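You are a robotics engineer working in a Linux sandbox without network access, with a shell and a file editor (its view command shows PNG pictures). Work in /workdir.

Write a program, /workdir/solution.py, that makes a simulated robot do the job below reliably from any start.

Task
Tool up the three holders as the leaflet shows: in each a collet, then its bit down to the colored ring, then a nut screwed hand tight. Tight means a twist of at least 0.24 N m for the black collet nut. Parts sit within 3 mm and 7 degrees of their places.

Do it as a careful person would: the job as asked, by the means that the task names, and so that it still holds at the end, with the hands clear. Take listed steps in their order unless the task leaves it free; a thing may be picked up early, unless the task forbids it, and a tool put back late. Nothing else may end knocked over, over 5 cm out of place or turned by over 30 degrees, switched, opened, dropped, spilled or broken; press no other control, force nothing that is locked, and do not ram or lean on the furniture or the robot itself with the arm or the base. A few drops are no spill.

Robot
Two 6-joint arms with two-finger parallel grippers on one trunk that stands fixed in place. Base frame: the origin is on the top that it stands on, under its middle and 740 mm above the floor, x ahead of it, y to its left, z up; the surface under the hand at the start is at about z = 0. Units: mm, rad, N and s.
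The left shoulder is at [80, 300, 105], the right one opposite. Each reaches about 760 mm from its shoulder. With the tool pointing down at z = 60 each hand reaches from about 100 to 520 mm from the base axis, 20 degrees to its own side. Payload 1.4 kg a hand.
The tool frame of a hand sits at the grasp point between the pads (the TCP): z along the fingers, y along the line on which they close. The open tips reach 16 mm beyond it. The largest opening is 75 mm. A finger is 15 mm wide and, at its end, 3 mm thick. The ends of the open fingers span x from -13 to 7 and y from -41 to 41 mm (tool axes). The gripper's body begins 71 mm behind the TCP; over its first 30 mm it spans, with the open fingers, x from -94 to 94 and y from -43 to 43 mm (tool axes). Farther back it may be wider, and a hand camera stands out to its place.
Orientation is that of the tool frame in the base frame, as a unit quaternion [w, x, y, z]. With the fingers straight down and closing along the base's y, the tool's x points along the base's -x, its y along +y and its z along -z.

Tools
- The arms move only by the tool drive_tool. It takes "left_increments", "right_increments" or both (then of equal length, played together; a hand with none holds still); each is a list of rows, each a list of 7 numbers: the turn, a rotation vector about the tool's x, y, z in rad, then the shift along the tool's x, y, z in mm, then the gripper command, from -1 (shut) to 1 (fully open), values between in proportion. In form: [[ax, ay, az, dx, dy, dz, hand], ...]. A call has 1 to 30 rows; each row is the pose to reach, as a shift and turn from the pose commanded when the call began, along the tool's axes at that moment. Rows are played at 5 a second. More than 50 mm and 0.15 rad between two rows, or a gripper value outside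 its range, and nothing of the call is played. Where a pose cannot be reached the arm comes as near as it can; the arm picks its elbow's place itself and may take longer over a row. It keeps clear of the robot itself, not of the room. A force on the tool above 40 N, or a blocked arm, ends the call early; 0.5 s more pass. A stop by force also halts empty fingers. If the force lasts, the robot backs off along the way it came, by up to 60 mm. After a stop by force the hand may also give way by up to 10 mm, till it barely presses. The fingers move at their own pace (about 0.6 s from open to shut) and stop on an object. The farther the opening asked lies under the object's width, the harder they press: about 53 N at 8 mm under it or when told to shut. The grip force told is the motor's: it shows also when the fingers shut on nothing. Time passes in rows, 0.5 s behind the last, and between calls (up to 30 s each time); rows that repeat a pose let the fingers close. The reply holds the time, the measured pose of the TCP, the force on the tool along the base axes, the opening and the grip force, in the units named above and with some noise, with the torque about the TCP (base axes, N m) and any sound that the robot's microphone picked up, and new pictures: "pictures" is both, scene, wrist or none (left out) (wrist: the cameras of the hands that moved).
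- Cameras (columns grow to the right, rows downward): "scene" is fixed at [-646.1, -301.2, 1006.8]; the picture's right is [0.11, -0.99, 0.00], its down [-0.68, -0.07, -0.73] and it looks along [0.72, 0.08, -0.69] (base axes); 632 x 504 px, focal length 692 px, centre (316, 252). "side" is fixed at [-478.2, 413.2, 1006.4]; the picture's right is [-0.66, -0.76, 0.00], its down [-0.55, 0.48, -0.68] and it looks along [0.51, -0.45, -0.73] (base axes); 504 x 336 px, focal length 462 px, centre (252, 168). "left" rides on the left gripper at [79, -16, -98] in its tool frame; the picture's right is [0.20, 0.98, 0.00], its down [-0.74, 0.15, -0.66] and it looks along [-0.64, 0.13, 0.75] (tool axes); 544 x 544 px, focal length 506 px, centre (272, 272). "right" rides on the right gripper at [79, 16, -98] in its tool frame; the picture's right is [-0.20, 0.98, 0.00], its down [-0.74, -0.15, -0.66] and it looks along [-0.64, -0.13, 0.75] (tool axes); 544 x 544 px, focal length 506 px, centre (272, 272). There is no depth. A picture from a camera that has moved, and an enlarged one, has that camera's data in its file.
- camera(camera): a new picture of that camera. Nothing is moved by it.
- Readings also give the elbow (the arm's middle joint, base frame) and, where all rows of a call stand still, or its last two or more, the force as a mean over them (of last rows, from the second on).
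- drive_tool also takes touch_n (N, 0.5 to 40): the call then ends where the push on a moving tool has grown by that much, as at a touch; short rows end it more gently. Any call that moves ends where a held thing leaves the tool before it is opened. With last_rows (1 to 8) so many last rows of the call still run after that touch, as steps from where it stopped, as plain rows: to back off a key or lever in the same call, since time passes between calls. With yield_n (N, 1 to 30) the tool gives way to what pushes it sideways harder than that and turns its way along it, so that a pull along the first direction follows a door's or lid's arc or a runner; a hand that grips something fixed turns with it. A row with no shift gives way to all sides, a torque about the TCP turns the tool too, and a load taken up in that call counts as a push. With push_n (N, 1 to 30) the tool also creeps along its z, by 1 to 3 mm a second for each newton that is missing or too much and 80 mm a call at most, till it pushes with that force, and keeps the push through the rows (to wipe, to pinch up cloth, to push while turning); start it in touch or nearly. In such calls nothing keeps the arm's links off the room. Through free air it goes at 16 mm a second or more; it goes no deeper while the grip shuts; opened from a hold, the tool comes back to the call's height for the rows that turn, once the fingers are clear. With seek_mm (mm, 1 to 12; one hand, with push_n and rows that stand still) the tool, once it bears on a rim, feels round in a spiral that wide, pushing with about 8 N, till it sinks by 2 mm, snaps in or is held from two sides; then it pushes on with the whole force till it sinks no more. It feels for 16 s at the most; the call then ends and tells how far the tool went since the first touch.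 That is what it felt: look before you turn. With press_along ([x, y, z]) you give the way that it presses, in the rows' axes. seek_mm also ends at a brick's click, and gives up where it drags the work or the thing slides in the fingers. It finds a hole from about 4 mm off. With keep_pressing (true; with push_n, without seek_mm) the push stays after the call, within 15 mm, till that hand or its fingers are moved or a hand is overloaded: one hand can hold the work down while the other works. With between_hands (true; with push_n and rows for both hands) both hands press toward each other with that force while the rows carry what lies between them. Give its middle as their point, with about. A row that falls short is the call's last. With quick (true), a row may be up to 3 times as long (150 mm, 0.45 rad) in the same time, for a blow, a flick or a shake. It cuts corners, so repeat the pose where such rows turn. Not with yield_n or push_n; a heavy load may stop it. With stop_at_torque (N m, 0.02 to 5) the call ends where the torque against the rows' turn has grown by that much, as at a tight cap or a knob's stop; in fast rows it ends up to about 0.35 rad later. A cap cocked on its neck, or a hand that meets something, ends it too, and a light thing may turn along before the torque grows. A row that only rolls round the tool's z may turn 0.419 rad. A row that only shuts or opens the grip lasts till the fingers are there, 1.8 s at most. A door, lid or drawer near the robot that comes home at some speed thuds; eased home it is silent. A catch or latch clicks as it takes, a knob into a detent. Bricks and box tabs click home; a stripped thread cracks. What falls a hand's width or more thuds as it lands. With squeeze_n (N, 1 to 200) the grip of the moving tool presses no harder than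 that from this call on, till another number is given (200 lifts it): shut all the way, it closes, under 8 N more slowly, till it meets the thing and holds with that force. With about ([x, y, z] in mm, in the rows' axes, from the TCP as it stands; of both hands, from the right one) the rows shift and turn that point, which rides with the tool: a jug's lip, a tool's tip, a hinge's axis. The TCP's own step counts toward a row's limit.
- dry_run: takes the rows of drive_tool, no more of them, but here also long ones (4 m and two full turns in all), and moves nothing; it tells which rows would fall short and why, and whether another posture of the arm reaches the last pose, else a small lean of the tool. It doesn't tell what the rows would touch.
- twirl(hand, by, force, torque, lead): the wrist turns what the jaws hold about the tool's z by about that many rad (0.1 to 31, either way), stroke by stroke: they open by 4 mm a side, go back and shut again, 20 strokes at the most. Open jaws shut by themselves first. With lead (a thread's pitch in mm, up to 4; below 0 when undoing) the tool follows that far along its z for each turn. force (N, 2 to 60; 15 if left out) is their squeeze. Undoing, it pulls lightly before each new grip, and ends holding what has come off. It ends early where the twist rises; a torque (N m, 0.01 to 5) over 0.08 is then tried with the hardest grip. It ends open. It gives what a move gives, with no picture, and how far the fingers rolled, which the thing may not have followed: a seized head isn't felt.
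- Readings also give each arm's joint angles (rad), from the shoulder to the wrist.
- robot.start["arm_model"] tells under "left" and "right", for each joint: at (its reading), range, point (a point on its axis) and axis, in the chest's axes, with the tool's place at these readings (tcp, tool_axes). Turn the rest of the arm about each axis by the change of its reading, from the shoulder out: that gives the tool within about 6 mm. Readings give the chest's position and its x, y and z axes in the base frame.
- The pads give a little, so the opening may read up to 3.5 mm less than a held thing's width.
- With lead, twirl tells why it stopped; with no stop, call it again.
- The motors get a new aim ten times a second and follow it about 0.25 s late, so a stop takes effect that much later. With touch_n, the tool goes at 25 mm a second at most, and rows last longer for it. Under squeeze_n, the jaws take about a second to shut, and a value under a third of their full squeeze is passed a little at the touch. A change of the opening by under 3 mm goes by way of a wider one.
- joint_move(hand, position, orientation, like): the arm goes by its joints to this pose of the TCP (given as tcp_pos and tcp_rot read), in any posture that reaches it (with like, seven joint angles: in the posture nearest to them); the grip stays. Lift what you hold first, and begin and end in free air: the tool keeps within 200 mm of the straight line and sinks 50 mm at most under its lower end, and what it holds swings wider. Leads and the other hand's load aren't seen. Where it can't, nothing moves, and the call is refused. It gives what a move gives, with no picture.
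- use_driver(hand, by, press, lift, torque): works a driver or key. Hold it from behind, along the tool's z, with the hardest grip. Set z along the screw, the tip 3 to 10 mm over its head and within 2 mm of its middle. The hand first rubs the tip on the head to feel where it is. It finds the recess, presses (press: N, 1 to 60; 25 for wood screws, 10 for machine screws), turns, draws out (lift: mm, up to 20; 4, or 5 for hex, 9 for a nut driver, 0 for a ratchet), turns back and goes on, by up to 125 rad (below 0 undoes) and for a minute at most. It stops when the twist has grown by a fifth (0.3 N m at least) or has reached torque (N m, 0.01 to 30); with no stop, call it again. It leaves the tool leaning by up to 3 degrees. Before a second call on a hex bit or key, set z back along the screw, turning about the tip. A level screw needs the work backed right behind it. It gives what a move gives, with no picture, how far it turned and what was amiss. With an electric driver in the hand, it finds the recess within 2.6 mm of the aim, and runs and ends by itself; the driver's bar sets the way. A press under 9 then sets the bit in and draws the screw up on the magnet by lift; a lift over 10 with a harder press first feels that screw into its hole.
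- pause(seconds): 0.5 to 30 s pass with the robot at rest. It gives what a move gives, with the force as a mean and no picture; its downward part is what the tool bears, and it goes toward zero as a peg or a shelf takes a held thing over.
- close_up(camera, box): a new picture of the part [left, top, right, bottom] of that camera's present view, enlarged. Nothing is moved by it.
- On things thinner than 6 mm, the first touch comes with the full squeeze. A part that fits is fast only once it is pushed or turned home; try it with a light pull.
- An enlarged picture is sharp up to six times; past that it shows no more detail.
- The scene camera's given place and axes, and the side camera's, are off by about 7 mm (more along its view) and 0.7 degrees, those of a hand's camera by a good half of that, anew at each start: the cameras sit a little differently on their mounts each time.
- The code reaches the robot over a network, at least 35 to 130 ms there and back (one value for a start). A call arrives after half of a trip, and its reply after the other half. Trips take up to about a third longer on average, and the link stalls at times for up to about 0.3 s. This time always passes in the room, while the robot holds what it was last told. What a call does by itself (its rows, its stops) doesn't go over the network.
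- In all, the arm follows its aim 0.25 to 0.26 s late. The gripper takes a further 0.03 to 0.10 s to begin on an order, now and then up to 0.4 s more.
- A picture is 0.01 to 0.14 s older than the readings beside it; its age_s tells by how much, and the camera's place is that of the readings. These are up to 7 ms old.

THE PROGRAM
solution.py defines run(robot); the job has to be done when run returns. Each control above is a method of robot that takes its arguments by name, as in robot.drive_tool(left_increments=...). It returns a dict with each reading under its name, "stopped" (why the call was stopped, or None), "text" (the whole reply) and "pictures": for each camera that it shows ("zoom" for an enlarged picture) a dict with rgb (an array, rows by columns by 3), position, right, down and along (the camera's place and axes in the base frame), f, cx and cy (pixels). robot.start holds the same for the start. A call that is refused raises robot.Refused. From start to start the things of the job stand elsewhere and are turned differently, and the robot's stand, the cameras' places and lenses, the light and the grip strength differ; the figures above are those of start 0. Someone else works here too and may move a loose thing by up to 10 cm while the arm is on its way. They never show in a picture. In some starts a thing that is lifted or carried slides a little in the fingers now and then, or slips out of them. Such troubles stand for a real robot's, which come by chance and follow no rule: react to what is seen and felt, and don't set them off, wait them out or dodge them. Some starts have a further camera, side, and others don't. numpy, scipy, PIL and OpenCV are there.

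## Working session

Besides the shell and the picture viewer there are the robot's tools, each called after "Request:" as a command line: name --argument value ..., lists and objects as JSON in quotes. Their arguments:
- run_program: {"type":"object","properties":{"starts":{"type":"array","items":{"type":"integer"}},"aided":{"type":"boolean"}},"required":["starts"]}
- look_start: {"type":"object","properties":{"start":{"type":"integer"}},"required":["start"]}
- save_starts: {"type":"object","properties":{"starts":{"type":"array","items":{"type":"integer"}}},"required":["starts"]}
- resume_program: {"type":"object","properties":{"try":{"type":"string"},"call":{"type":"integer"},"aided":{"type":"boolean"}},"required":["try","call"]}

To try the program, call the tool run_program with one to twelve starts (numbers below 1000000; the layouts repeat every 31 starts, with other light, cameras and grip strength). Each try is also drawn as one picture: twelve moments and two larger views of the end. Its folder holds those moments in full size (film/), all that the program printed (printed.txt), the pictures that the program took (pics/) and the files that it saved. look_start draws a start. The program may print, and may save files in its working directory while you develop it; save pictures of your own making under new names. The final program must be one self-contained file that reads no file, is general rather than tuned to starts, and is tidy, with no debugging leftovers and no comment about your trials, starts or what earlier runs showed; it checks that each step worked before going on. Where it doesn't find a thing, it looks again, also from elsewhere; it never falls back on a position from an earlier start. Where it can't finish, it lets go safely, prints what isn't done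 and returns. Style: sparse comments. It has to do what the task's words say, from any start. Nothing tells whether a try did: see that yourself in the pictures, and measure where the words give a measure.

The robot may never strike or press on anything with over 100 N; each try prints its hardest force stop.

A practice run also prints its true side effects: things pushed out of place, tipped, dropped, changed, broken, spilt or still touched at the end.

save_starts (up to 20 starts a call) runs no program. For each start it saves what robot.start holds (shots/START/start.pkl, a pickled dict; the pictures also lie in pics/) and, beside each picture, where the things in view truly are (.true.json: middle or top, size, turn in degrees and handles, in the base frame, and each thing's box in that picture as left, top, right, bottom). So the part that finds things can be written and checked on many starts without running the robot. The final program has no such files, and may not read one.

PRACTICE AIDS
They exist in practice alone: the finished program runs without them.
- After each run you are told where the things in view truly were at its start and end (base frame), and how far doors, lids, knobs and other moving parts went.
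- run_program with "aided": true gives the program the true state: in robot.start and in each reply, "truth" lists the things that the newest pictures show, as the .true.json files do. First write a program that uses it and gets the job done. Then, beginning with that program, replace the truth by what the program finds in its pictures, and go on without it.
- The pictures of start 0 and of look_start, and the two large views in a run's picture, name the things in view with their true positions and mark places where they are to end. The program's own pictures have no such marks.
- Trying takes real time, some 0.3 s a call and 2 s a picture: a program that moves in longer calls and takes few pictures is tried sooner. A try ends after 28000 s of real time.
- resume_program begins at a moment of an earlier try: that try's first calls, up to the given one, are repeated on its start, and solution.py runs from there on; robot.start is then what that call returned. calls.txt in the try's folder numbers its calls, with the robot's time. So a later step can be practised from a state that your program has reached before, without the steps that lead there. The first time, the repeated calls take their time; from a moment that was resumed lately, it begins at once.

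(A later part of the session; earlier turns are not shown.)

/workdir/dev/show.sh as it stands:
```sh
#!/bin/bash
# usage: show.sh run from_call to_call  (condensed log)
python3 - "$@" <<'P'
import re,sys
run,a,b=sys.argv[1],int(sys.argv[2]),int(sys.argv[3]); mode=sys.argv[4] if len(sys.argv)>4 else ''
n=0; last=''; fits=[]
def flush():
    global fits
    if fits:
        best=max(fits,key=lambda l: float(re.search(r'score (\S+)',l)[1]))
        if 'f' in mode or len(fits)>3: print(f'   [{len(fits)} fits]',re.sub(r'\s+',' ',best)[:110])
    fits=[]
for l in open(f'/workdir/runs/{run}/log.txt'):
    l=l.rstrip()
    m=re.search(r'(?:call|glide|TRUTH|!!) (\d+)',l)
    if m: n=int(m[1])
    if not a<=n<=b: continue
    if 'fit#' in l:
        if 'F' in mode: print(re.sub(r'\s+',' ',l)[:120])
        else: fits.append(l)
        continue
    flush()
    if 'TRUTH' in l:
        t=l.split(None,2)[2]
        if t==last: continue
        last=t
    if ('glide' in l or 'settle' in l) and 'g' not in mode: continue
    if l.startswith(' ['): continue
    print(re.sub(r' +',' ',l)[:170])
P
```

```bash
cd /workdir; echo 22; dev/show.sh 026_start22 168 186 g | head -30; echo 29; dev/show.sh 026_start29 226 245 | head -14;  dev/show.sh 026_start29 266 275 | head -8; echo 16; dev/show.sh 026_start16 223 300 | grep -v '^ >' | head -30; dev/show.sh 026_start16 372 380 | grep TRUTH; echo 0; dev/show.sh 026_start0 262 345 | grep -v '^ >' | head -50
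```

```text
22
 glide 168 [216.75 -26.79 72.04] err [-2.18 -0.75 0.19] F [ 0.1 -0.3 -0.2] gap 31.4
 glide 169 [220.09 -26.36 55.39] err [-1.08 -0.43 -0.78] F [ 0.3 0.2 -0.4] gap 31.4
 settle True 0 [-1.15 -0.49 -0.78] -> [-1.15 -0.49 -0.78]
 settle True 2 [-1.76 0.07 2.59] -> [-0.07 -0.09 -1.05]
TROUBLE the fingers missed the green bit
> recover call 173 t 292
 glide 175 [218.16 -27.49 62.94] err [ 0.63 0.27 -0.75] F [ 0.8 -0.2 -0.3] gap 44.9
PLAN green bit 0 1.4714178655416459 [219.74 -28.73 32.9 ] right [ 8. -180. 24.] None
> pick call 175 t 295
 glide 178 [216.76 -26.12 72.03] err [-0.85 -0.84 -0.68] F [1. 1.3 0.5] gap 30.7
 glide 179 [219.86 -26.04 55.56] err [-0.85 -1.07 -0.36] F [1.6 2.7 1.3] gap 30.7
 settle True 0 [-0.87 -1.17 -0.35] -> [-0.87 -1.17 -0.35]
 settle True 4 [-1.09 -0.81 1.98] -> [-0.67 0.69 1. ]
29
SAY dropped blue bit call 228
TROUBLE the blue bit has slipped
> recover call 228 t 461
> put_aside call 230 t 462
 > set_down call 230 t 462
 !! 232 drive_tool stopped in row 4 (right hand): the held thing left the tool; the commanded pose is now the measured one
TROUBLE the blue bit has slipped
> recover call 232 t 465
PLAN blue bit -85 0.45403829435086696 [155.63 37.27 36.15] right [ 8. -12. 72.] None
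> pick call 237 t 471
> insert call 245 t 486
> insert call 266 t 523
 !! 267 drive_tool ['heard: thud']
SAY dropped green bit call 268
TROUBLE the green bit has slipped
> recover call 268 t 527
   [13 fits]  fit#209 call 273 nb=4 score 1.00 n 83 moved [-0.37 0.34 0.28] [-0.04 -0.05 0.13] |u| 0.6
> look_at call 274 t 532
16
 TRUTH 223 blue dril[333, 111, 6]y-133t90
SAY dropped blue bit call 223
TROUBLE the blue bit has slipped
> recover call 223 t 367
 TRUTH 224 blue dril[333, 111, 6]y-134t90
   [4 fits]  fit#185 call 230 nb=8 score 0.77 n 1664 moved [-0.3 0.3 0.15] [-0.38 -0.15 0.07] |u| 1.2
   [4 fits]  fit#190 call 232 nb=1 score 0.94 n 164 moved [ 0.15 -1.44 0.23] [ 0.09 -0.08 -0.05] |u| 1.2
heights [None, None, None] 86.5 90.0
> look_at call 233 t 384
   [16 fits]  fit#194 call 234 nb=5 score 0.96 n 205 moved [-0.99 0.67 0.7 ] [-0.02 -0. 0.04] |u| 1.1
PLAN blue bit -85 10.217928989414006 [334. 109.44 6. ] left [-70. 180. 180.] [[ -0. 0.16 -0.99 345. ]
> pick call 235 t 389
 TRUTH 245 blue dril[332, 111, 6]y-134t90
 TRUTH 246 blue dril[333, 110, 45]y-134t90
> set_down call 247 t 420
 TRUTH 248 blue dril[324, -91, 49]y-83t90
 in hand [-0.13 -0.36 13.42] axis [ 0.94 0.02 -0.34]
 TRUTH 249 blue dril[331, -90, 13]y-81t90
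 TRUTH 250 blue dril[331, -88, 6]y-81t90
 TRUTH 251 blue dril[330, -83, 6]y100t90
PLAN blue bit -85 3.2422547465551945 [334.11 -88.39 6. ] left [ 51. 0. -12.] None
> pick call 252 t 432
 TRUTH 273 blue dril[336, -84, 6]y-160t95
TROUBLE the fingers missed the blue bit
> recover call 273 t 467
 TRUTH 274 blue dril[337, -90, 6]y-84t90
> look_at call 275 t 470
   [14 fits]  fit#217 call 279 nb=5 score 0.96 n 359 moved [-0.19 0.63 0.18] [-0.12 -0.03 -0.04] |u| 0.6
PLAN blue bit -85 3.2602668620823803 [340.89 -91.69 6. ] left [ 51. 0. -24.] None
> pick call 280 t 488
 TRUTH 373 green san[321, 101, 20]y-171t118
0
 TRUTH 262 blue dril[110, 57, 6]y47t90 green san[144, 56, 23]y153t127
 TRUTH 263 blue dril[110, 57, 6]y47t90 green san[144, 56, 23]y152t127
 TRUTH 272 blue dril[110, 57, 6]y47t90 green san[144, 55, 23]y158t127
 TRUTH 273 blue dril[110, 57, 6]y48t90 green san[145, 55, 60]y157t127
 TRUTH 274 blue dril[110, 57, 6]y48t90
> insert call 274 t 622
TROUBLE the green bit does not show between the fingers
> recover call 276 t 628
> insert call 277 t 629
TROUBLE the green bit does not show between the fingers
> recover call 279 t 632
> insert call 280 t 634
TROUBLE the green bit does not show between the fingers
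> recover call 282 t 636
> put_aside call 283 t 637
 TRUTH 285 blue dril[110, 57, 6]y48t90 green san[118, -169, 68]y-138t128
 TRUTH 286 blue dril[110, 57, 6]y48t90 green san[113, -174, 31]y-138t127
 TRUTH 287 blue dril[110, 57, 6]y48t90 green san[113, -172, 23]y-139t127
 TRUTH 288 blue dril[110, 57, 6]y48t90 green san[108, -173, 6]y-83t90
PLAN green bit 0 11.12033734854369 [ 110.26 -176.55 6. ] right [66. 11.46 48. ] None
> pick call 289 t 654
 TRUTH 295 blue dril[110, 57, 6]y48t90 green san[107, -173, 6]y-83t90
 TRUTH 303 blue dril[110, 57, 6]y48t90 green san[108, -172, 6]y-82t90
 TRUTH 304 blue dril[110, 57, 6]y48t90 green san[107, -174, 6]y-82t90
 TRUTH 311 blue dril[110, 57, 6]y48t90 green san[107, -170, 6]y-81t90
 TRUTH 312 blue dril[110, 57, 6]y48t90 green san[108, -169, 44]y-67t90
 TRUTH 313 blue dril[110, 57, 6]y48t90 green san[121, -176, 68]y-83t90
> insert call 313 t 709
 TRUTH 314 blue dril[110, 57, 6]y48t90
 in hand [ 5.41 0.91 18.21] axis [-0.92 -0.01 -0.38]
TROUBLE the rack does not show
> recover call 315 t 716
> insert call 316 t 718
 in hand [ 5.56 0.94 17.99] axis [-0.93 -0.01 -0.38]
TROUBLE the rack does not show
> recover call 318 t 719
> insert call 319 t 721
 in hand [ 5.55 0.94 18.03] axis [-0.93 -0.01 -0.38]
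TROUBLE the rack does not show
> recover call 321 t 722
> put_aside call 322 t 724
 TRUTH 323 blue dril[110, 57, 6]y48t90 green san[229, -399, 48]y-10t88
 in hand [ 4.85 0.68 20.06] axis [-0.88 -0.01 -0.47]
 TRUTH 324 blue dril[110, 57, 6]y48t90 green san[221, -409, 16]y-36t95
 TRUTH 325 blue dril[110, 57, 6]y48t90 green san[216, -411, 6]y-18t90
 TRUTH 326 blue dril[110, 57, 6]y48t90 green san[216, -411, 6]y-17t90
PLAN green bit 0 4.907564857427051 [ 222.57 -413.98 6. ] right [58. 0. 24.] None
> pick call 327 t 738
 TRUTH 339 blue dril[110, 57, 6]y48t90 green san[216, -411, 7]y-17t90
 TRUTH 340 blue dril[110, 57, 6]y48t90 green san[218, -411, 45]y-17t90
```

```bash
cd /workdir && ls && cat build.sh && wc -l src/*.py dev/*.py && ls runs | tail -40
```

```text
__pycache__
build.sh
dev
old
pics
runs
shots
solution.py
src
start0
v
#!/bin/bash
# usage: build.sh [experiment.py]   (practice build with logging)
cd /workdir; cat src/[a-y]_*.py $1 dev/dbg.py > solution.py; python3 -m py_compile solution.py
   138 src/a_geo.py
   250 src/b_fit.py
   115 src/c_things.py
   223 src/d_est.py
   239 src/e_arm.py
   334 src/f_bench.py
   187 src/g_plan.py
   546 src/h_job.py
    23 dev/an1.py
    37 dev/an2.py
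    24 dev/an3.py
    31 dev/an4.py
    27 dev/an5.py
   107 dev/ba.py
    15 dev/ba2.py
    95 dev/dbg.py
    45 dev/e0.py
    42 dev/eng.py
    10 dev/f2.py
    14 dev/fing.py
    67 dev/k.py
    19 dev/kin0.py
    42 dev/lib.py
    11 dev/off.py
    23 dev/p1.py
    22 dev/plot.py
    62 dev/slip.py
    13 dev/stack.py
    22 dev/t1.py
    14 dev/t10.py
     9 dev/t11.py
    48 dev/t12.py
     4 dev/t13.py
    11 dev/t14.py
    54 dev/t15.py
    12 dev/t16.py
    13 dev/t17.py
    11 dev/t18.py
     5 dev/t19.py
    26 dev/t2.py
    14 dev/t20.py
    19 dev/t21.py
    57 dev/t3.py
    26 dev/t4.py
    40 dev/t5.py
    15 dev/t6.py
    20 dev/t7.py
    44 dev/t8.py
    42 dev/t9.py
    12 dev/tile.py
    16 dev/x1.py
    18 dev/x2.py
    19 dev/x3.py
    31 dev/x4.py
    95 dev/x5.py
   136 dev/x6.py
     8 dev/x7.py
    20 dev/x8.py
    37 dev/x9.py
  3659 total
018_start29
018_start6
018_start8
019_start12
019_start27
019_start8
020_start12
020_start39
020_start8
021_start12
021_start8
022_start16
022_start18
022_start27
022_start29
022_start39
022_start43
023_start17
023_start19
023_start20
023_start21
023_start22
023_start23
023_start24
023_start26
023_start28
023_start30
023_start33
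023_start35
024_start36
025_start17
025_start20
025_start24
025_start28
026_start0
026_start16
026_start22
026_start29
026_start33
026_start6
```

```bash
cd /workdir && cat src/h_job.py
```

```text
# ---------------------------------------------------------------- the job

def done(stop):
    if stop:
        raise Trouble(stop)


class Job(Bench):

    def __init__(self, robot):
        super().__init__(robot)
        self.tight, self.busy = set(), self.arms[0]

    # ---- getting about and looking

    def move(self, arm, goal, opening=None, look=True):
        """Takes an arm through the air to joint positions; the fingers open as it starts, but close only at its end."""
        opening = arm.opening if opening is None else opening
        wide = max(arm.opening, opening)
        corners = route(arm, goal, max(wide, arm.gap))
        way = [q for a, b in zip(corners, corners[1:]) for q in [*np.linspace(a, b, 2 + int(travel(a, b) / 32))[1:], b]]
        self.busy = arm
        done(arm.follow(way, opening=wide, look=look and wide == opening))
        if wide > opening:
            done(arm.grip(opening, look=look))

    def park(self, arm, shunned=MAST):
        place = resting_place(arm, shunned)
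        if travel(arm.q, place) > 40:
            self.move(arm, place, look=False)
        arm.at_work = False

    def go(self, arm, goal, opening=None):
        """Like move, with the other arm out of the way first."""
        X, radii = arm.spheres(np.linspace(arm.q, goal, 12), 75)
        if arm.other.at_work or (gaps(X, arm.other.outline()[3:]) - radii).min() < 110:
            try:
                self.park(arm.other, np.c_[X[-1], radii])
            except Trouble:
                self.withdraw(arm.other)
        arm.at_work = True
        self.move(arm, goal, opening)

    def withdraw(self, arm):
        """Takes a hand out from among the things."""
        for _ in range(5):
            if self.clearance(arm, arm.q, arm.gap)[0] > 8:
                break
            with suppress(Trouble):
                arm.glide(shifted(arm.tool, 20 * (UP if arm.held else away(arm.tool))), 5)

    def look_at(self, arms, X, worth):
        """Takes a hand to where its camera shows most of some points, and takes in what it shows."""
        views = [view for arm in arms for view in viewpoints(arm, X, worth * (1 if arm.side > 0 else 0.4))]
        for _, arm, q in sorted(views, key=lambda view: -view[0]):
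            with suppress(Trouble):
                self.go(arm, q, 75)
                return self.review(arm.sight())

    def search(self, found, views=10):
        """Looks from one place after another until found() holds."""
        for view in range(views):
            if view % 3 == 1 and not found():
                for camera in self.cameras:
                    self.review(camera.sight())
            if found():
                break
            middle = self.rack.T[:3, 3] if self.rack else (350, 0, 0)
            worth = self.unseen * np.exp(-(norm(CELLS - middle, axis=1) / 420) ** 2)
            if self.leaflet:
                worth *= apply(inv(self.leaflet.T), CELLS)[:, 1] < 0
            likely = np.argsort(-worth)[:450]
            self.look_at(self.arms if view > 3 else self.arms[:1], CELLS[likely], worth[likely])
        return found()

    def acquaint(self, arm):
        """Shows an arm the rack, which tells how far off its readings are."""
        for view in range(4):
            if arm in self.rack.seen_by and (self.order or view == 3):
                return
            self.look_at([arm], apply(self.rack.T, RACK_VIEW), RNG.uniform(0.5, 1, len(RACK_VIEW)))
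        if arm not in self.rack.seen_by:
            arm.handicap += 5
            raise Trouble('the hand does not see the rack')

    def locate(self, sight, part):
        """A part's pose as a sight shows it."""
        T = sight.find(part.support, part.body.at + part.middle)
        if T is None:
            if part.support not in (self.stand, self.rack):
                self.forget(part)
            self.seek(sight)
            raise Trouble(f'the {part.kind.name} is not where it was')
        return shifted(part.T, apply(T, part.body.at + part.middle) - part.p)

    def aim(self, sight, x):
        """The foot of a holder's axis, as a sight shows the holder and what is in it."""
        height = min(self.top(x), 100)
        T = sight.find(self.rack, (x, 0, height - 10), 0.45)
        if T is None:
            raise Trouble('the rack does not show')
        fit = sight.fit_near(self.stack(x)[-2:], T, (x, 0, height), (0.7, 0.7, 0.7, 0.003, 0.003, 0.003), self.rack)
        return apply(sight.T @ fit.T if fit.score > 0.5 and fit.count > 60 else T, (x, 0, height)) - UP * height

    def measure(self, arm, part):
        """The height of a part in a holder, or None if it does not show."""
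        x, sight = int(part.body.at[0]), arm.sight()
        sight.zoom(apply(self.rack.T, [(x, 0, 50), (x, 0, self.top(x) + 8)]), 70)
        pivot = part.body.at + UP * min(part.kind.top, 21 if part.kind.foot else 31)
        T = sight.find(self.rack, (x, 0, 60), 0.4)
        if T is None:
            return None
        into = np.kron(np.eye(2), inv(sight.T)[:3, :3])
        others = [body for body in self.rack.bodies if body is not part.body]

        def covered(Y):
            X = apply(sight.T, Y)
            return sight.covered(X, self.rack) | hidden(others, apply(inv(T), X), apply(inv(T), sight.T[:3, 3]))

        fit = sight.fit([part.body], inv(sight.T) @ T, pivot, into @ np.diag([0.4, 0.4, 4, 0.01, 0.01, 0.001]), covered)
        return (apply(inv(T) @ sight.T @ fit.T, pivot) - pivot + part.body.at)[2] if fit.score > 0.45 else None

    def survey(self, arm, part, low, high):
        """Measures a part, again from other sides for as long as it does not show at the expected height."""
        x, heights = part.body.at[0], [self.measure(arm, part)]
        while len(heights) < 3 and not (heights[-1] and low < heights[-1] < high):
            X = apply(self.rack.T, [(x + dx, dy, z) for dx in (-30, 30) for dy in (-30, 30) for z in (40, 120)])
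            self.look_at([arm], X, RNG.uniform(0.5, 1, len(X)))
            heights.append(self.measure(arm, part))
        print('heights', heights, low, high)
        return next((height for height in reversed(heights) if height), None)

    def confirm(self, arm, x):
        """Keeps a part on the books as fitted only if it shows at its place."""
        kind = self.fitted[x][-1].kind
        low, high = (NUT_TIGHT if kind is NUT else kind.seat) - 2, kind.seat + (3.5 if kind is NUT else 1.5)
        height = self.survey(arm, self.fitted[x][-1], low, high)
        if height and low < height < high:
            return self.fitted[x][-1].put(self.rack, (x, 0, height if kind is NUT else kind.seat))
        part = self.fitted[x].pop()
        self.loose.append(part.put(self.rack, (x, 0, height or kind.seat)))
        if not height or height < low:
            self.fallen.add(kind)
            self.forget(part)
        raise Trouble(f'the {kind.name} does not sit in its place')

    # ---- choosing what to do

    def spots(self, kind, rests, count):
        """Poses in which a part could rest at free places on the table."""
        X = CELLS[self.bare & (norm(CELLS - self.rack.T[:3, 3], axis=1) < 330)]
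        X = X[(norm(X[:, None] - CELLS[~self.bare], axis=2).min(1) > 40) & self.vacant(X, 55)]
        return [pose(spot * (1, 1, 0), rz(RNG.uniform(0, 6.28))) @ rest(kind)
                for spot in RNG.permutation(X)[:count] for rest in rests]

    def plan(self, parts, x):
        """The best part to take to a holder, how to pick it up, and how and where to put it down."""
        kind, ways = parts[0].kind, list(itertools.product(self.arms, TILTS))
        into = [holder_stance(arm, tilt, kind, x) for arm, tilt in ways]
        outs = {part: [table_stance(arm, tilt, kind, part.T, part.column) for arm, tilt in ways] for part in parts}
        plans = [(a.cost + b.cost, part, a, b, None) for part in parts for a, b in zip(outs[part], into)]
        if min(plan[0] for plan in plans) > 4 and any(out.cost < math.inf for part in parts for out in outs[part]):
            rests = [standing] * (not kind.foot) + [lying] * 3 * any(part.T[2, 2] < 0.9 or kind.foot for part in parts)
            for spot in self.spots(kind, rests, 16):
                there = [table_stance(arm, tilt, kind, spot) for arm, tilt in ways]
                onward = 3 + min(a.cost + b.cost for a, b in zip(there, into))
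                plans += [(a.cost + b.cost + onward, part, a, b, spot) for part in parts for a, b in zip(outs[part], there)]
        return min(plans, key=lambda plan: plan[0])

    # ---- handling the parts

    def approach(self, arm, part, hover, opening):
        """Takes a hand over a part, and gives that part as it shows from there, with its pose."""
        self.acquaint(arm)
        self.go(arm, arm.reach(hover), opening)
        sight, kind, axis = arm.sight(), part.kind, part.T[:3, 2]
        self.seek_parts(sight)
        if kind in self.fallen and part in self.loose and part.support not in (self.stand, self.rack):
            part = self.examine(sight, kind, part.p) or part
        if part not in self.loose or part.T[:3, 2] @ axis < 0.9:
            raise Trouble(f'the {kind.name} lies otherwise than it seemed to')
        return part, self.locate(sight, part)

    def pick(self, part, stance):
        arm, kind = stance.arm, part.kind
        hold = partial(grasp, kind, yaw=stance.yaw, tilt=stance.tilt)
        back = away(hold(part.T))
        part, T = self.approach(arm, part, shifted(hold(part.T), 70 * back), stance.opening)
        done(arm.glide(shifted(hold(T), 28 * back), look=True))
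        T = self.locate(arm.sight(), part)
        G = hold(T)
        above = arm.frames(arm.raised(arm.reach(G), 12))[-1]
        for _ in range(2):
            done(arm.glide(above, 6))
            arm.settle(above, PAD, 1.5, 3, 6)
            done(arm.lower((arm.tool - G)[2, 3] - 1))
            if arm.settle(G, PAD, 1.5, 1.3, 6) or norm(apply(arm.tool - G, PAD)) < 3:
                break
        part.in_hand, part.tilt = inv(arm.tool) @ T, stance.tilt
        part.in_hand[1, 3] -= apply(part.in_hand, UP * (kind.low + 5))[1]
        done(arm.grip(0))
        if not -4.5 < arm.gap - kind.width < 2.5:
            part.failures += 1
            if part.support is not self.stand or part.failures > 1:
                self.fallen.add(kind)
                self.forget(part)
            raise Trouble(f'the fingers missed the {kind.name}')
        self.take(part)
        arm.held, part.gripped, part.failures = part, arm.gap, 0
        done(arm.follow(arm.line(shifted(arm.tool, lift(kind, T)), 4), relax=False))
        done(arm.glide(shifted(G, 70 * back)))

    def drag(self, parts):
        """Draws a part that no grip reaches nearer to an arm."""
        ways = [(*way, part) for arm in self.arms for part in parts for way in drag_stances(arm, part) if way[0] < math.inf]
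        if not ways:
            raise Trouble(f'the {parts[0].kind.name} is out of reach')
        cost, arm, opening, poses, part = min(ways, key=lambda way: way[0])
        print('DRAG', cost, part.p, opening, norm((part.p - arm.foot)[:2]), np.degrees(np.arccos(-poses[0][2, 2])), poses[0][2, 1])
        planned = part.p
        part, T = self.approach(arm, part, poses[0], opening)
        hover, start, end = (shifted(G, apply(T, part.middle) - planned) for G in poses)
        above = arm.frames(arm.raised(arm.reach(start), 11))[-1]
        done(arm.glide(above, 6))
        arm.settle(above, PAD, 2, 3, 6)
        done(arm.lower((arm.tool - start)[2, 3] + (0 if opening else 8)))
        self.forget(part)
        if opening:
            arm.settle(start, PAD, 2, 1.3, 5)
            done(arm.grip(0))
            print('   pinched', arm.tool[:3, 3] - start[:3, 3], arm.force, arm.gap)
            done(arm.glide(end, 6))
            done(arm.grip(opening))
        else:
            done(arm.follow([arm.raised(q, -50) for q in arm.line(end, 4, start)]))
        print('   dragged', arm.tool[:3, 3] - end[:3, 3], arm.force)
        done(arm.glide(shifted(end, hover[:3, 3] - start[:3, 3] + 10 * UP), 6, look=True))
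        self.review(arm.sight())

    def carrying(self, stance, T):
        """The tool's pose at which the held part has the origin and the axis of pose T."""
        R, in_hand = T[:3, :3] @ downward(stance.yaw, stance.tilt), stance.arm.held.in_hand
        R = between(R @ in_hand[:3, 2], T[:3, 2]) @ R
        return pose(T[:3, 3] - R @ in_hand[:3, 3], R)

    def release(self, arm, support, at=(0, 0, 0)):
        part, arm.held = arm.held, None
        part.put(support, at)
        done(arm.grip(part.kind.width + 14))
        done(arm.glide(shifted(arm.tool, 45 * away(arm.tool)), 8, look=True))

    def set_down(self, stance, T):
        arm, part = stance.arm, stance.arm.held
        G = self.carrying(stance, T)
        self.go(arm, arm.reach(shifted(G, 45 * away(G))))
        with suppress(Trouble):
            arm.inspect(arm.sight())
        G = shifted(self.carrying(stance, T), 10 * UP)
        done(arm.glide(G, 8))
        arm.settle(G, PAD, 3, 2, 4)
        done(arm.lower((arm.tool - G)[2, 3] + 14))
        support = Thing(self.estimate, [], (*T[:2, 3], 0), pose(UP * T[2, 3], T[:3, :3]), 4)
        self.things.append(support)
        self.loose.append(part)
        self.release(arm, support)
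        if part.kind.foot:
            self.fallen.add(part.kind)
        self.locate(arm.sight(), part)

    def put_aside(self, arm):
        """Sets the held part down wherever there is room."""
        part = arm.held
        options = [(table_stance(arm, part.tilt, part.kind, T), T) for T in self.spots(part.kind, (standing, lying), 25)]
        stance, T = min(options, key=lambda option: option[0].cost, default=(None, None))
        if not stance or stance.cost == math.inf:
            raise Trouble(f'there is no room for the {part.kind.name}')
        self.set_down(stance, T)

    def insert(self, stance, x):
        """Lowers the held part into a holder, and gives the foot of that holder's axis."""
        arm, kind, top = stance.arm, stance.arm.held.kind, self.top(x)
        foot = apply(self.rack.T, (x, 0, 0))
        # The heights at which an edge of the part has to find its way past another.
        gates = [top - kind.lead] + [COLLET.seat + COLLET.top] * (kind is NUT)

        def at(height):
            return self.carrying(stance, pose(foot + UP * height))

        def lead():
            return apply(arm.held.in_hand, UP * kind.lead)

        def offset():
            return apply(arm.tool, lead()) - foot - UP * kind.lead

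        def line_up(height):
            if abs(offset()[2] - height) > 3:
                done(arm.glide(at(height), 4))
            arm.settle(at(height), lead(), kind.play)

        def passes(gate):
            if offset()[2] > gate - 3:
                line_up(gate + 2.5)
            for _ in range(2):
                if offset()[2] > gate - 3:
                    done(arm.lower(offset()[2] - gate + 4.5, 0.018))
                    print('      gate', gate, offset(), arm.force)
            return offset()[2] < gate - 3

        hovers = [at(top - kind.foot + extra) for extra in (20, 15, 10, 7)]
        self.go(arm, arm.reach(next((T for T in hovers if arm.joints(T) is not None), hovers[-1])))
        misses = 0
        for _ in range(10):
            sight = arm.sight()
            sight.zoom([foot + UP * 62, apply(arm.tool @ arm.held.in_hand, UP * kind.top) + UP * 8], 70)
            arm.inspect(sight)
            tips = apply(inv(arm.held.in_hand), FINGERTIPS)[:, 2].min()
            seat = kind.seat if kind is NUT else max(kind.seat, top - tips)
            if seat > kind.seat + 10:
                arm.held.failures += 3
                raise Trouble(f'the {kind.name} is held too low')
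            foot = self.aim(sight, x)
            if stance.tilt > FLAT_VIEW:
                foot += unit((foot - sight.T[:3, 3]) * (1, 1, 0)) * 1.4 * ((misses + 1) // 2) * (-1) ** misses
            else:
                foot += rz(2.4 * misses) @ (kind.play * max(misses - 1, 0) ** 0.5, 0, 0)
            if abs(offset()[2] - gates[0] - 3) > 3 or not misses and norm(offset()[:2]) > 3 * kind.play:
                line_up(gates[0] + 3)
                continue
            if all(passes(gate) for gate in gates):
                if kind is NUT:
                    if offset()[2] > seat + 3:
                        line_up(min(offset()[2], seat + 5))
                    done(arm.lower(offset()[2] - seat + 3, 0.015))
                else:
                    done(arm.glide(at(seat - 3), 3))
                print('      seat', seat, offset(), arm.force)
                if offset()[2] < seat + 3.5:
                    return foot
            misses += 1
            done(arm.glide(at(gates[0] + 4), 3))
        raise Trouble(f'the {kind.name} does not go in')

    def fit_in(self, stance, x):
        arm, part = stance.arm, stance.arm.held
        foot = self.insert(stance, x)
        if part.kind is NUT:
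            self.stroke(arm, [self.carrying(stance, pose(foot + UP * (NUT.seat - 3), rz(-angle)))
                              for angle in np.arange(0.12, 1.3 if abs(stance.tilt) < 0.3 else 0.55, 0.12)])
        self.fitted[x].append(part)
        self.release(arm, self.rack, (x, 0, part.kind.seat))
        self.confirm(arm, x)

    def stroke(self, arm, poses):
        """Turns the gripped nut through some poses; gives the angle turned, and whether the nut is tight."""
        start, twists = arm.tool, []
        way = list(itertools.takewhile(lambda q: q is not None, (arm.joints(T, 0.02) for T in poses)))
        stop = arm.follow(way or [arm.q], relax=False, stop_at_torque=0.4)
        print('   stroke', len(way), 'M', arm.moment, 'F', arm.force, stop)
        if stop and 'torque' in stop:
            here, axis = arm.tool, apply(arm.tool, PAD)
            for lead in np.arange(0.08, 0.6, 0.06):
                q = arm.joints(about(axis, rz(-lead)) @ here, 0.01)
                if q is None or twists and (twists[-1] > 0.8 or sum(twist > 0.65 for twist in twists) > 2):
                    break
                done(arm.play([q] * 3))
                twists.append(arm.moment[2])
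                print('   push', lead, rotvec(arm.tool[:3, :3] @ here[:3, :3].T)[2], arm.moment, arm.force)
        else:
            done(stop)
        angle = wrap(-rotvec(arm.tool[:3, :3] @ start[:3, :3].T)[2] - 2) + 2
        return angle, max(twists, default=0) > 0.8 or sum(twist > 0.65 for twist in twists) > 2

    def screw(self, x):
        """Turns a nut stroke by stroke till it is tight."""
        ranges = {hand: stroke_range(hand, x) for hand in self.arms}
        arm = max(self.arms, key=lambda hand: ranges[hand][0] * (2 if hand is self.busy else 1))
        merit, tilt, yaws = ranges[arm]
        if not merit:
            raise Trouble('there is no room to turn the nut')
        self.acquaint(arm)
        nut, foot, turned = self.fitted[x][-1], apply(self.rack.T, (x, 0, 0)), 0

        def at(yaw, sunk=0.):
            height = max(NUT_TIGHT, nut.body.at[2] - PITCH * turned / math.tau)
            return grasp(NUT, pose(foot + UP * (height - sunk)), yaw, tilt)

        self.go(arm, arm.reach(shifted(at(yaws[0]), 35 * away(at(yaws[0])))), 54)
        foot = self.aim(arm.sight(), x)
        done(arm.glide(at(yaws[0]), 6))
        while True:
            arm.settle(at(yaws[0]), PAD, 2, 2.5, 4)
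            done(arm.grip(0))
            if not -4.5 < arm.gap - NUT.width < 2.5:
                raise Trouble('the fingers missed the nut')
            angle, tight = self.stroke(arm, [at(yaw, 2) for yaw in yaws[1:]])
            turned += max(angle, 0.2)
            done(arm.grip(54))
            if tight or turned > 6 * math.tau:
                break
            back = (arm.joints(at(yaw), -0.02) for yaw in yaws[::-1] if yaw >= yaws[0] - max(angle, 0) - 0.01)
            done(arm.follow([q for q in back if q is not None] or [arm.q]))
        print('turns', turned / 6.28)
        done(arm.glide(shifted(arm.tool, 45 * away(arm.tool)), 8, look=True))
        nut.put(self.rack, (x, 0, NUT_TIGHT))
        height = self.survey(arm, nut, NUT_TIGHT - 2, NUT_TIGHT + 1.5)
        if height and height > NUT_TIGHT + 1.5:
            nut.put(self.rack, (x, 0, height))
            raise Trouble('the nut has not gone down')
        if not tight:
            raise Trouble('the nut does not come tight')
        self.tight.add(x)

    # ---- the whole

    def advance(self, kind, x):
        """One step towards having a part fast in a holder."""
        if len(self.fitted[x]) == 3:
            return self.screw(x)
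        if self.busy.held:
            self.busy.held.failures += 1
            into = holder_stance(self.busy, self.busy.held.tilt, kind, x)
            hopeless = into.cost == math.inf or self.busy.held.failures > 2
            return self.put_aside(self.busy) if hopeless else self.fit_in(into, x)

        def at_hand():
            return [part for part in self.loose if part.kind is kind]

        self.search(lambda: self.count(kind) >= kind.number, 4)
        if not self.search(at_hand, 6):
            self.fallen.add(kind)
            self.unseen[:] = 1
            if not self.search(at_hand, 6):
                self.unrest += 2
                raise Trouble(f'no {kind.name} is to be found')
        cost, part, out, into, spot = self.plan(at_hand(), x)
        if cost == math.inf:
            X = np.vstack([part.p + RNG.normal(size=(30, 3)) * (25, 25, 0) for part in at_hand()])
            self.look_at(self.arms, X, np.ones(len(X)))
            if not at_hand():
                return None
            cost, part, out, into, spot = self.plan(at_hand(), x)
        print('PLAN', kind.name, x, cost, part.p, out[1].name, np.degrees([out.tilt, out.yaw, into.yaw]), spot)
        if cost == math.inf:
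            return self.drag(at_hand())
        self.pick(part, out)
        return self.fit_in(into, x) if spot is None else self.set_down(into, spot)

    def recover(self, x):
        """Frees the hand after trouble, and looks where a part that it lost has gone."""
        arm, part = self.busy, self.busy.held
        with suppress(Trouble):
            arm.grip(0 if part else min(max(arm.gap + 16, arm.opening), 75))
        over_holder = norm((arm.tool[:3, 3] - apply(self.rack.T, (x, 0, 0)))[:2]) < 45
        if arm.slipped and arm.gap > 1.5 and not over_holder:
            part.gripped, part.failures = arm.gap, 3
        if not arm.slipped:
            return self.withdraw(arm)
        arm.held = None
        self.fallen.add(part.kind)
        self.suspect(arm.tool[:3, 3])
        arm.grip(part.kind.width + 14)
        self.withdraw(arm)
        arm.grip(75, look=True)
        self.review(arm.sight())
        if over_holder and self.count(part.kind) < part.kind.number:
            self.fitted[x].append(part.put(self.rack, (x, 0, part.kind.seat)))
            self.confirm(arm, x)

    def complete(self, kind, x, finished):
        self.unrest = 0
        for _ in range(24):
            try:
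                self.advance(kind, x)
            except Trouble as trouble:
                print('TROUBLE', trouble)
                self.unrest += 0.4
                with suppress(Trouble):
                    self.recover(x)
            if finished() or self.unrest > 4.5:
                break
        self.let_go()

    def let_go(self):
        for _ in range(3):
            if self.busy.held:
                try:
                    self.put_aside(self.busy)
                except Trouble:
                    self.withdraw(self.busy)

    def take_stock(self):
        for camera in self.cameras:
            self.seek(camera.sight(self.robot.start['pictures'][camera.name]))
        for arm in self.arms:
            self.review(arm.sight())
        if not self.search(lambda: self.leaflet, 3):
            raise Trouble('the leaflet does not stand clear of the work')
        if not self.search(lambda: self.rack):
            raise Trouble('the rack is not to be found')
        self.acquaint(self.arms[0])
        if not self.search(lambda: self.stand):
            raise Trouble('the bits are not to be found')
        tray = self.stand.T[:3, 3] - 100 * self.rack.T[:3, 1]
        self.things.append(Thing(self.estimate, [TRAY], (*tray[:2], self.estimate[self.rack][2])))
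        self.search(lambda: self.count(COLLET) + self.count(NUT) >= 6, 5)
        print('ORDER', self.order, self.patches, [(part.kind.name, part.p) for part in self.loose])

    def look_over(self):
        """Checks at the end that the bits and nuts are still in their places."""
        if self.tight:
            self.look_at([self.busy], apply(self.rack.T, RACK_VIEW), np.ones(len(RACK_VIEW)))
        for x in sorted(self.tight):
            for part in self.fitted[x][1:]:
                low, high = part.body.at[2] - 2.5, part.body.at[2] + 2.5
                if not low < (self.survey(self.busy, part, low, high) or 0) < high:
                    print(f'Not done: the {part.kind.name} of holder {HOLDER_X.index(x) + 1} does not show in its place')

    def work(self):
        self.take_stock()
        for stage in range(3):
            for x, colour in zip(HOLDER_X, self.order or COLOURS):
                if len(self.fitted[x]) == stage and not self.busy.held:
                    self.complete((COLLET, BITS[colour], NUT)[stage], x,
                                  lambda: x in self.tight if stage == 2 else len(self.fitted[x]) > stage)
        self.look_over()

    def finish(self):
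        for arm in self.arms:
            if arm.at_work:
                with suppress(Trouble):
                    self.park(arm)
        for number, x in enumerate(HOLDER_X, 1):
            if x not in self.tight:
                lacking = ('its collet', 'its bit', 'its nut', 'the tightening of its nut')[len(self.fitted[x]):]
                print(f'Not done: holder {number} lacks', ', '.join(lacking))


def run(robot):
    job = Job(robot)
    try:
        job.work()
    except Trouble as trouble:
        print('Not done:', trouble)
    job.finish()
```

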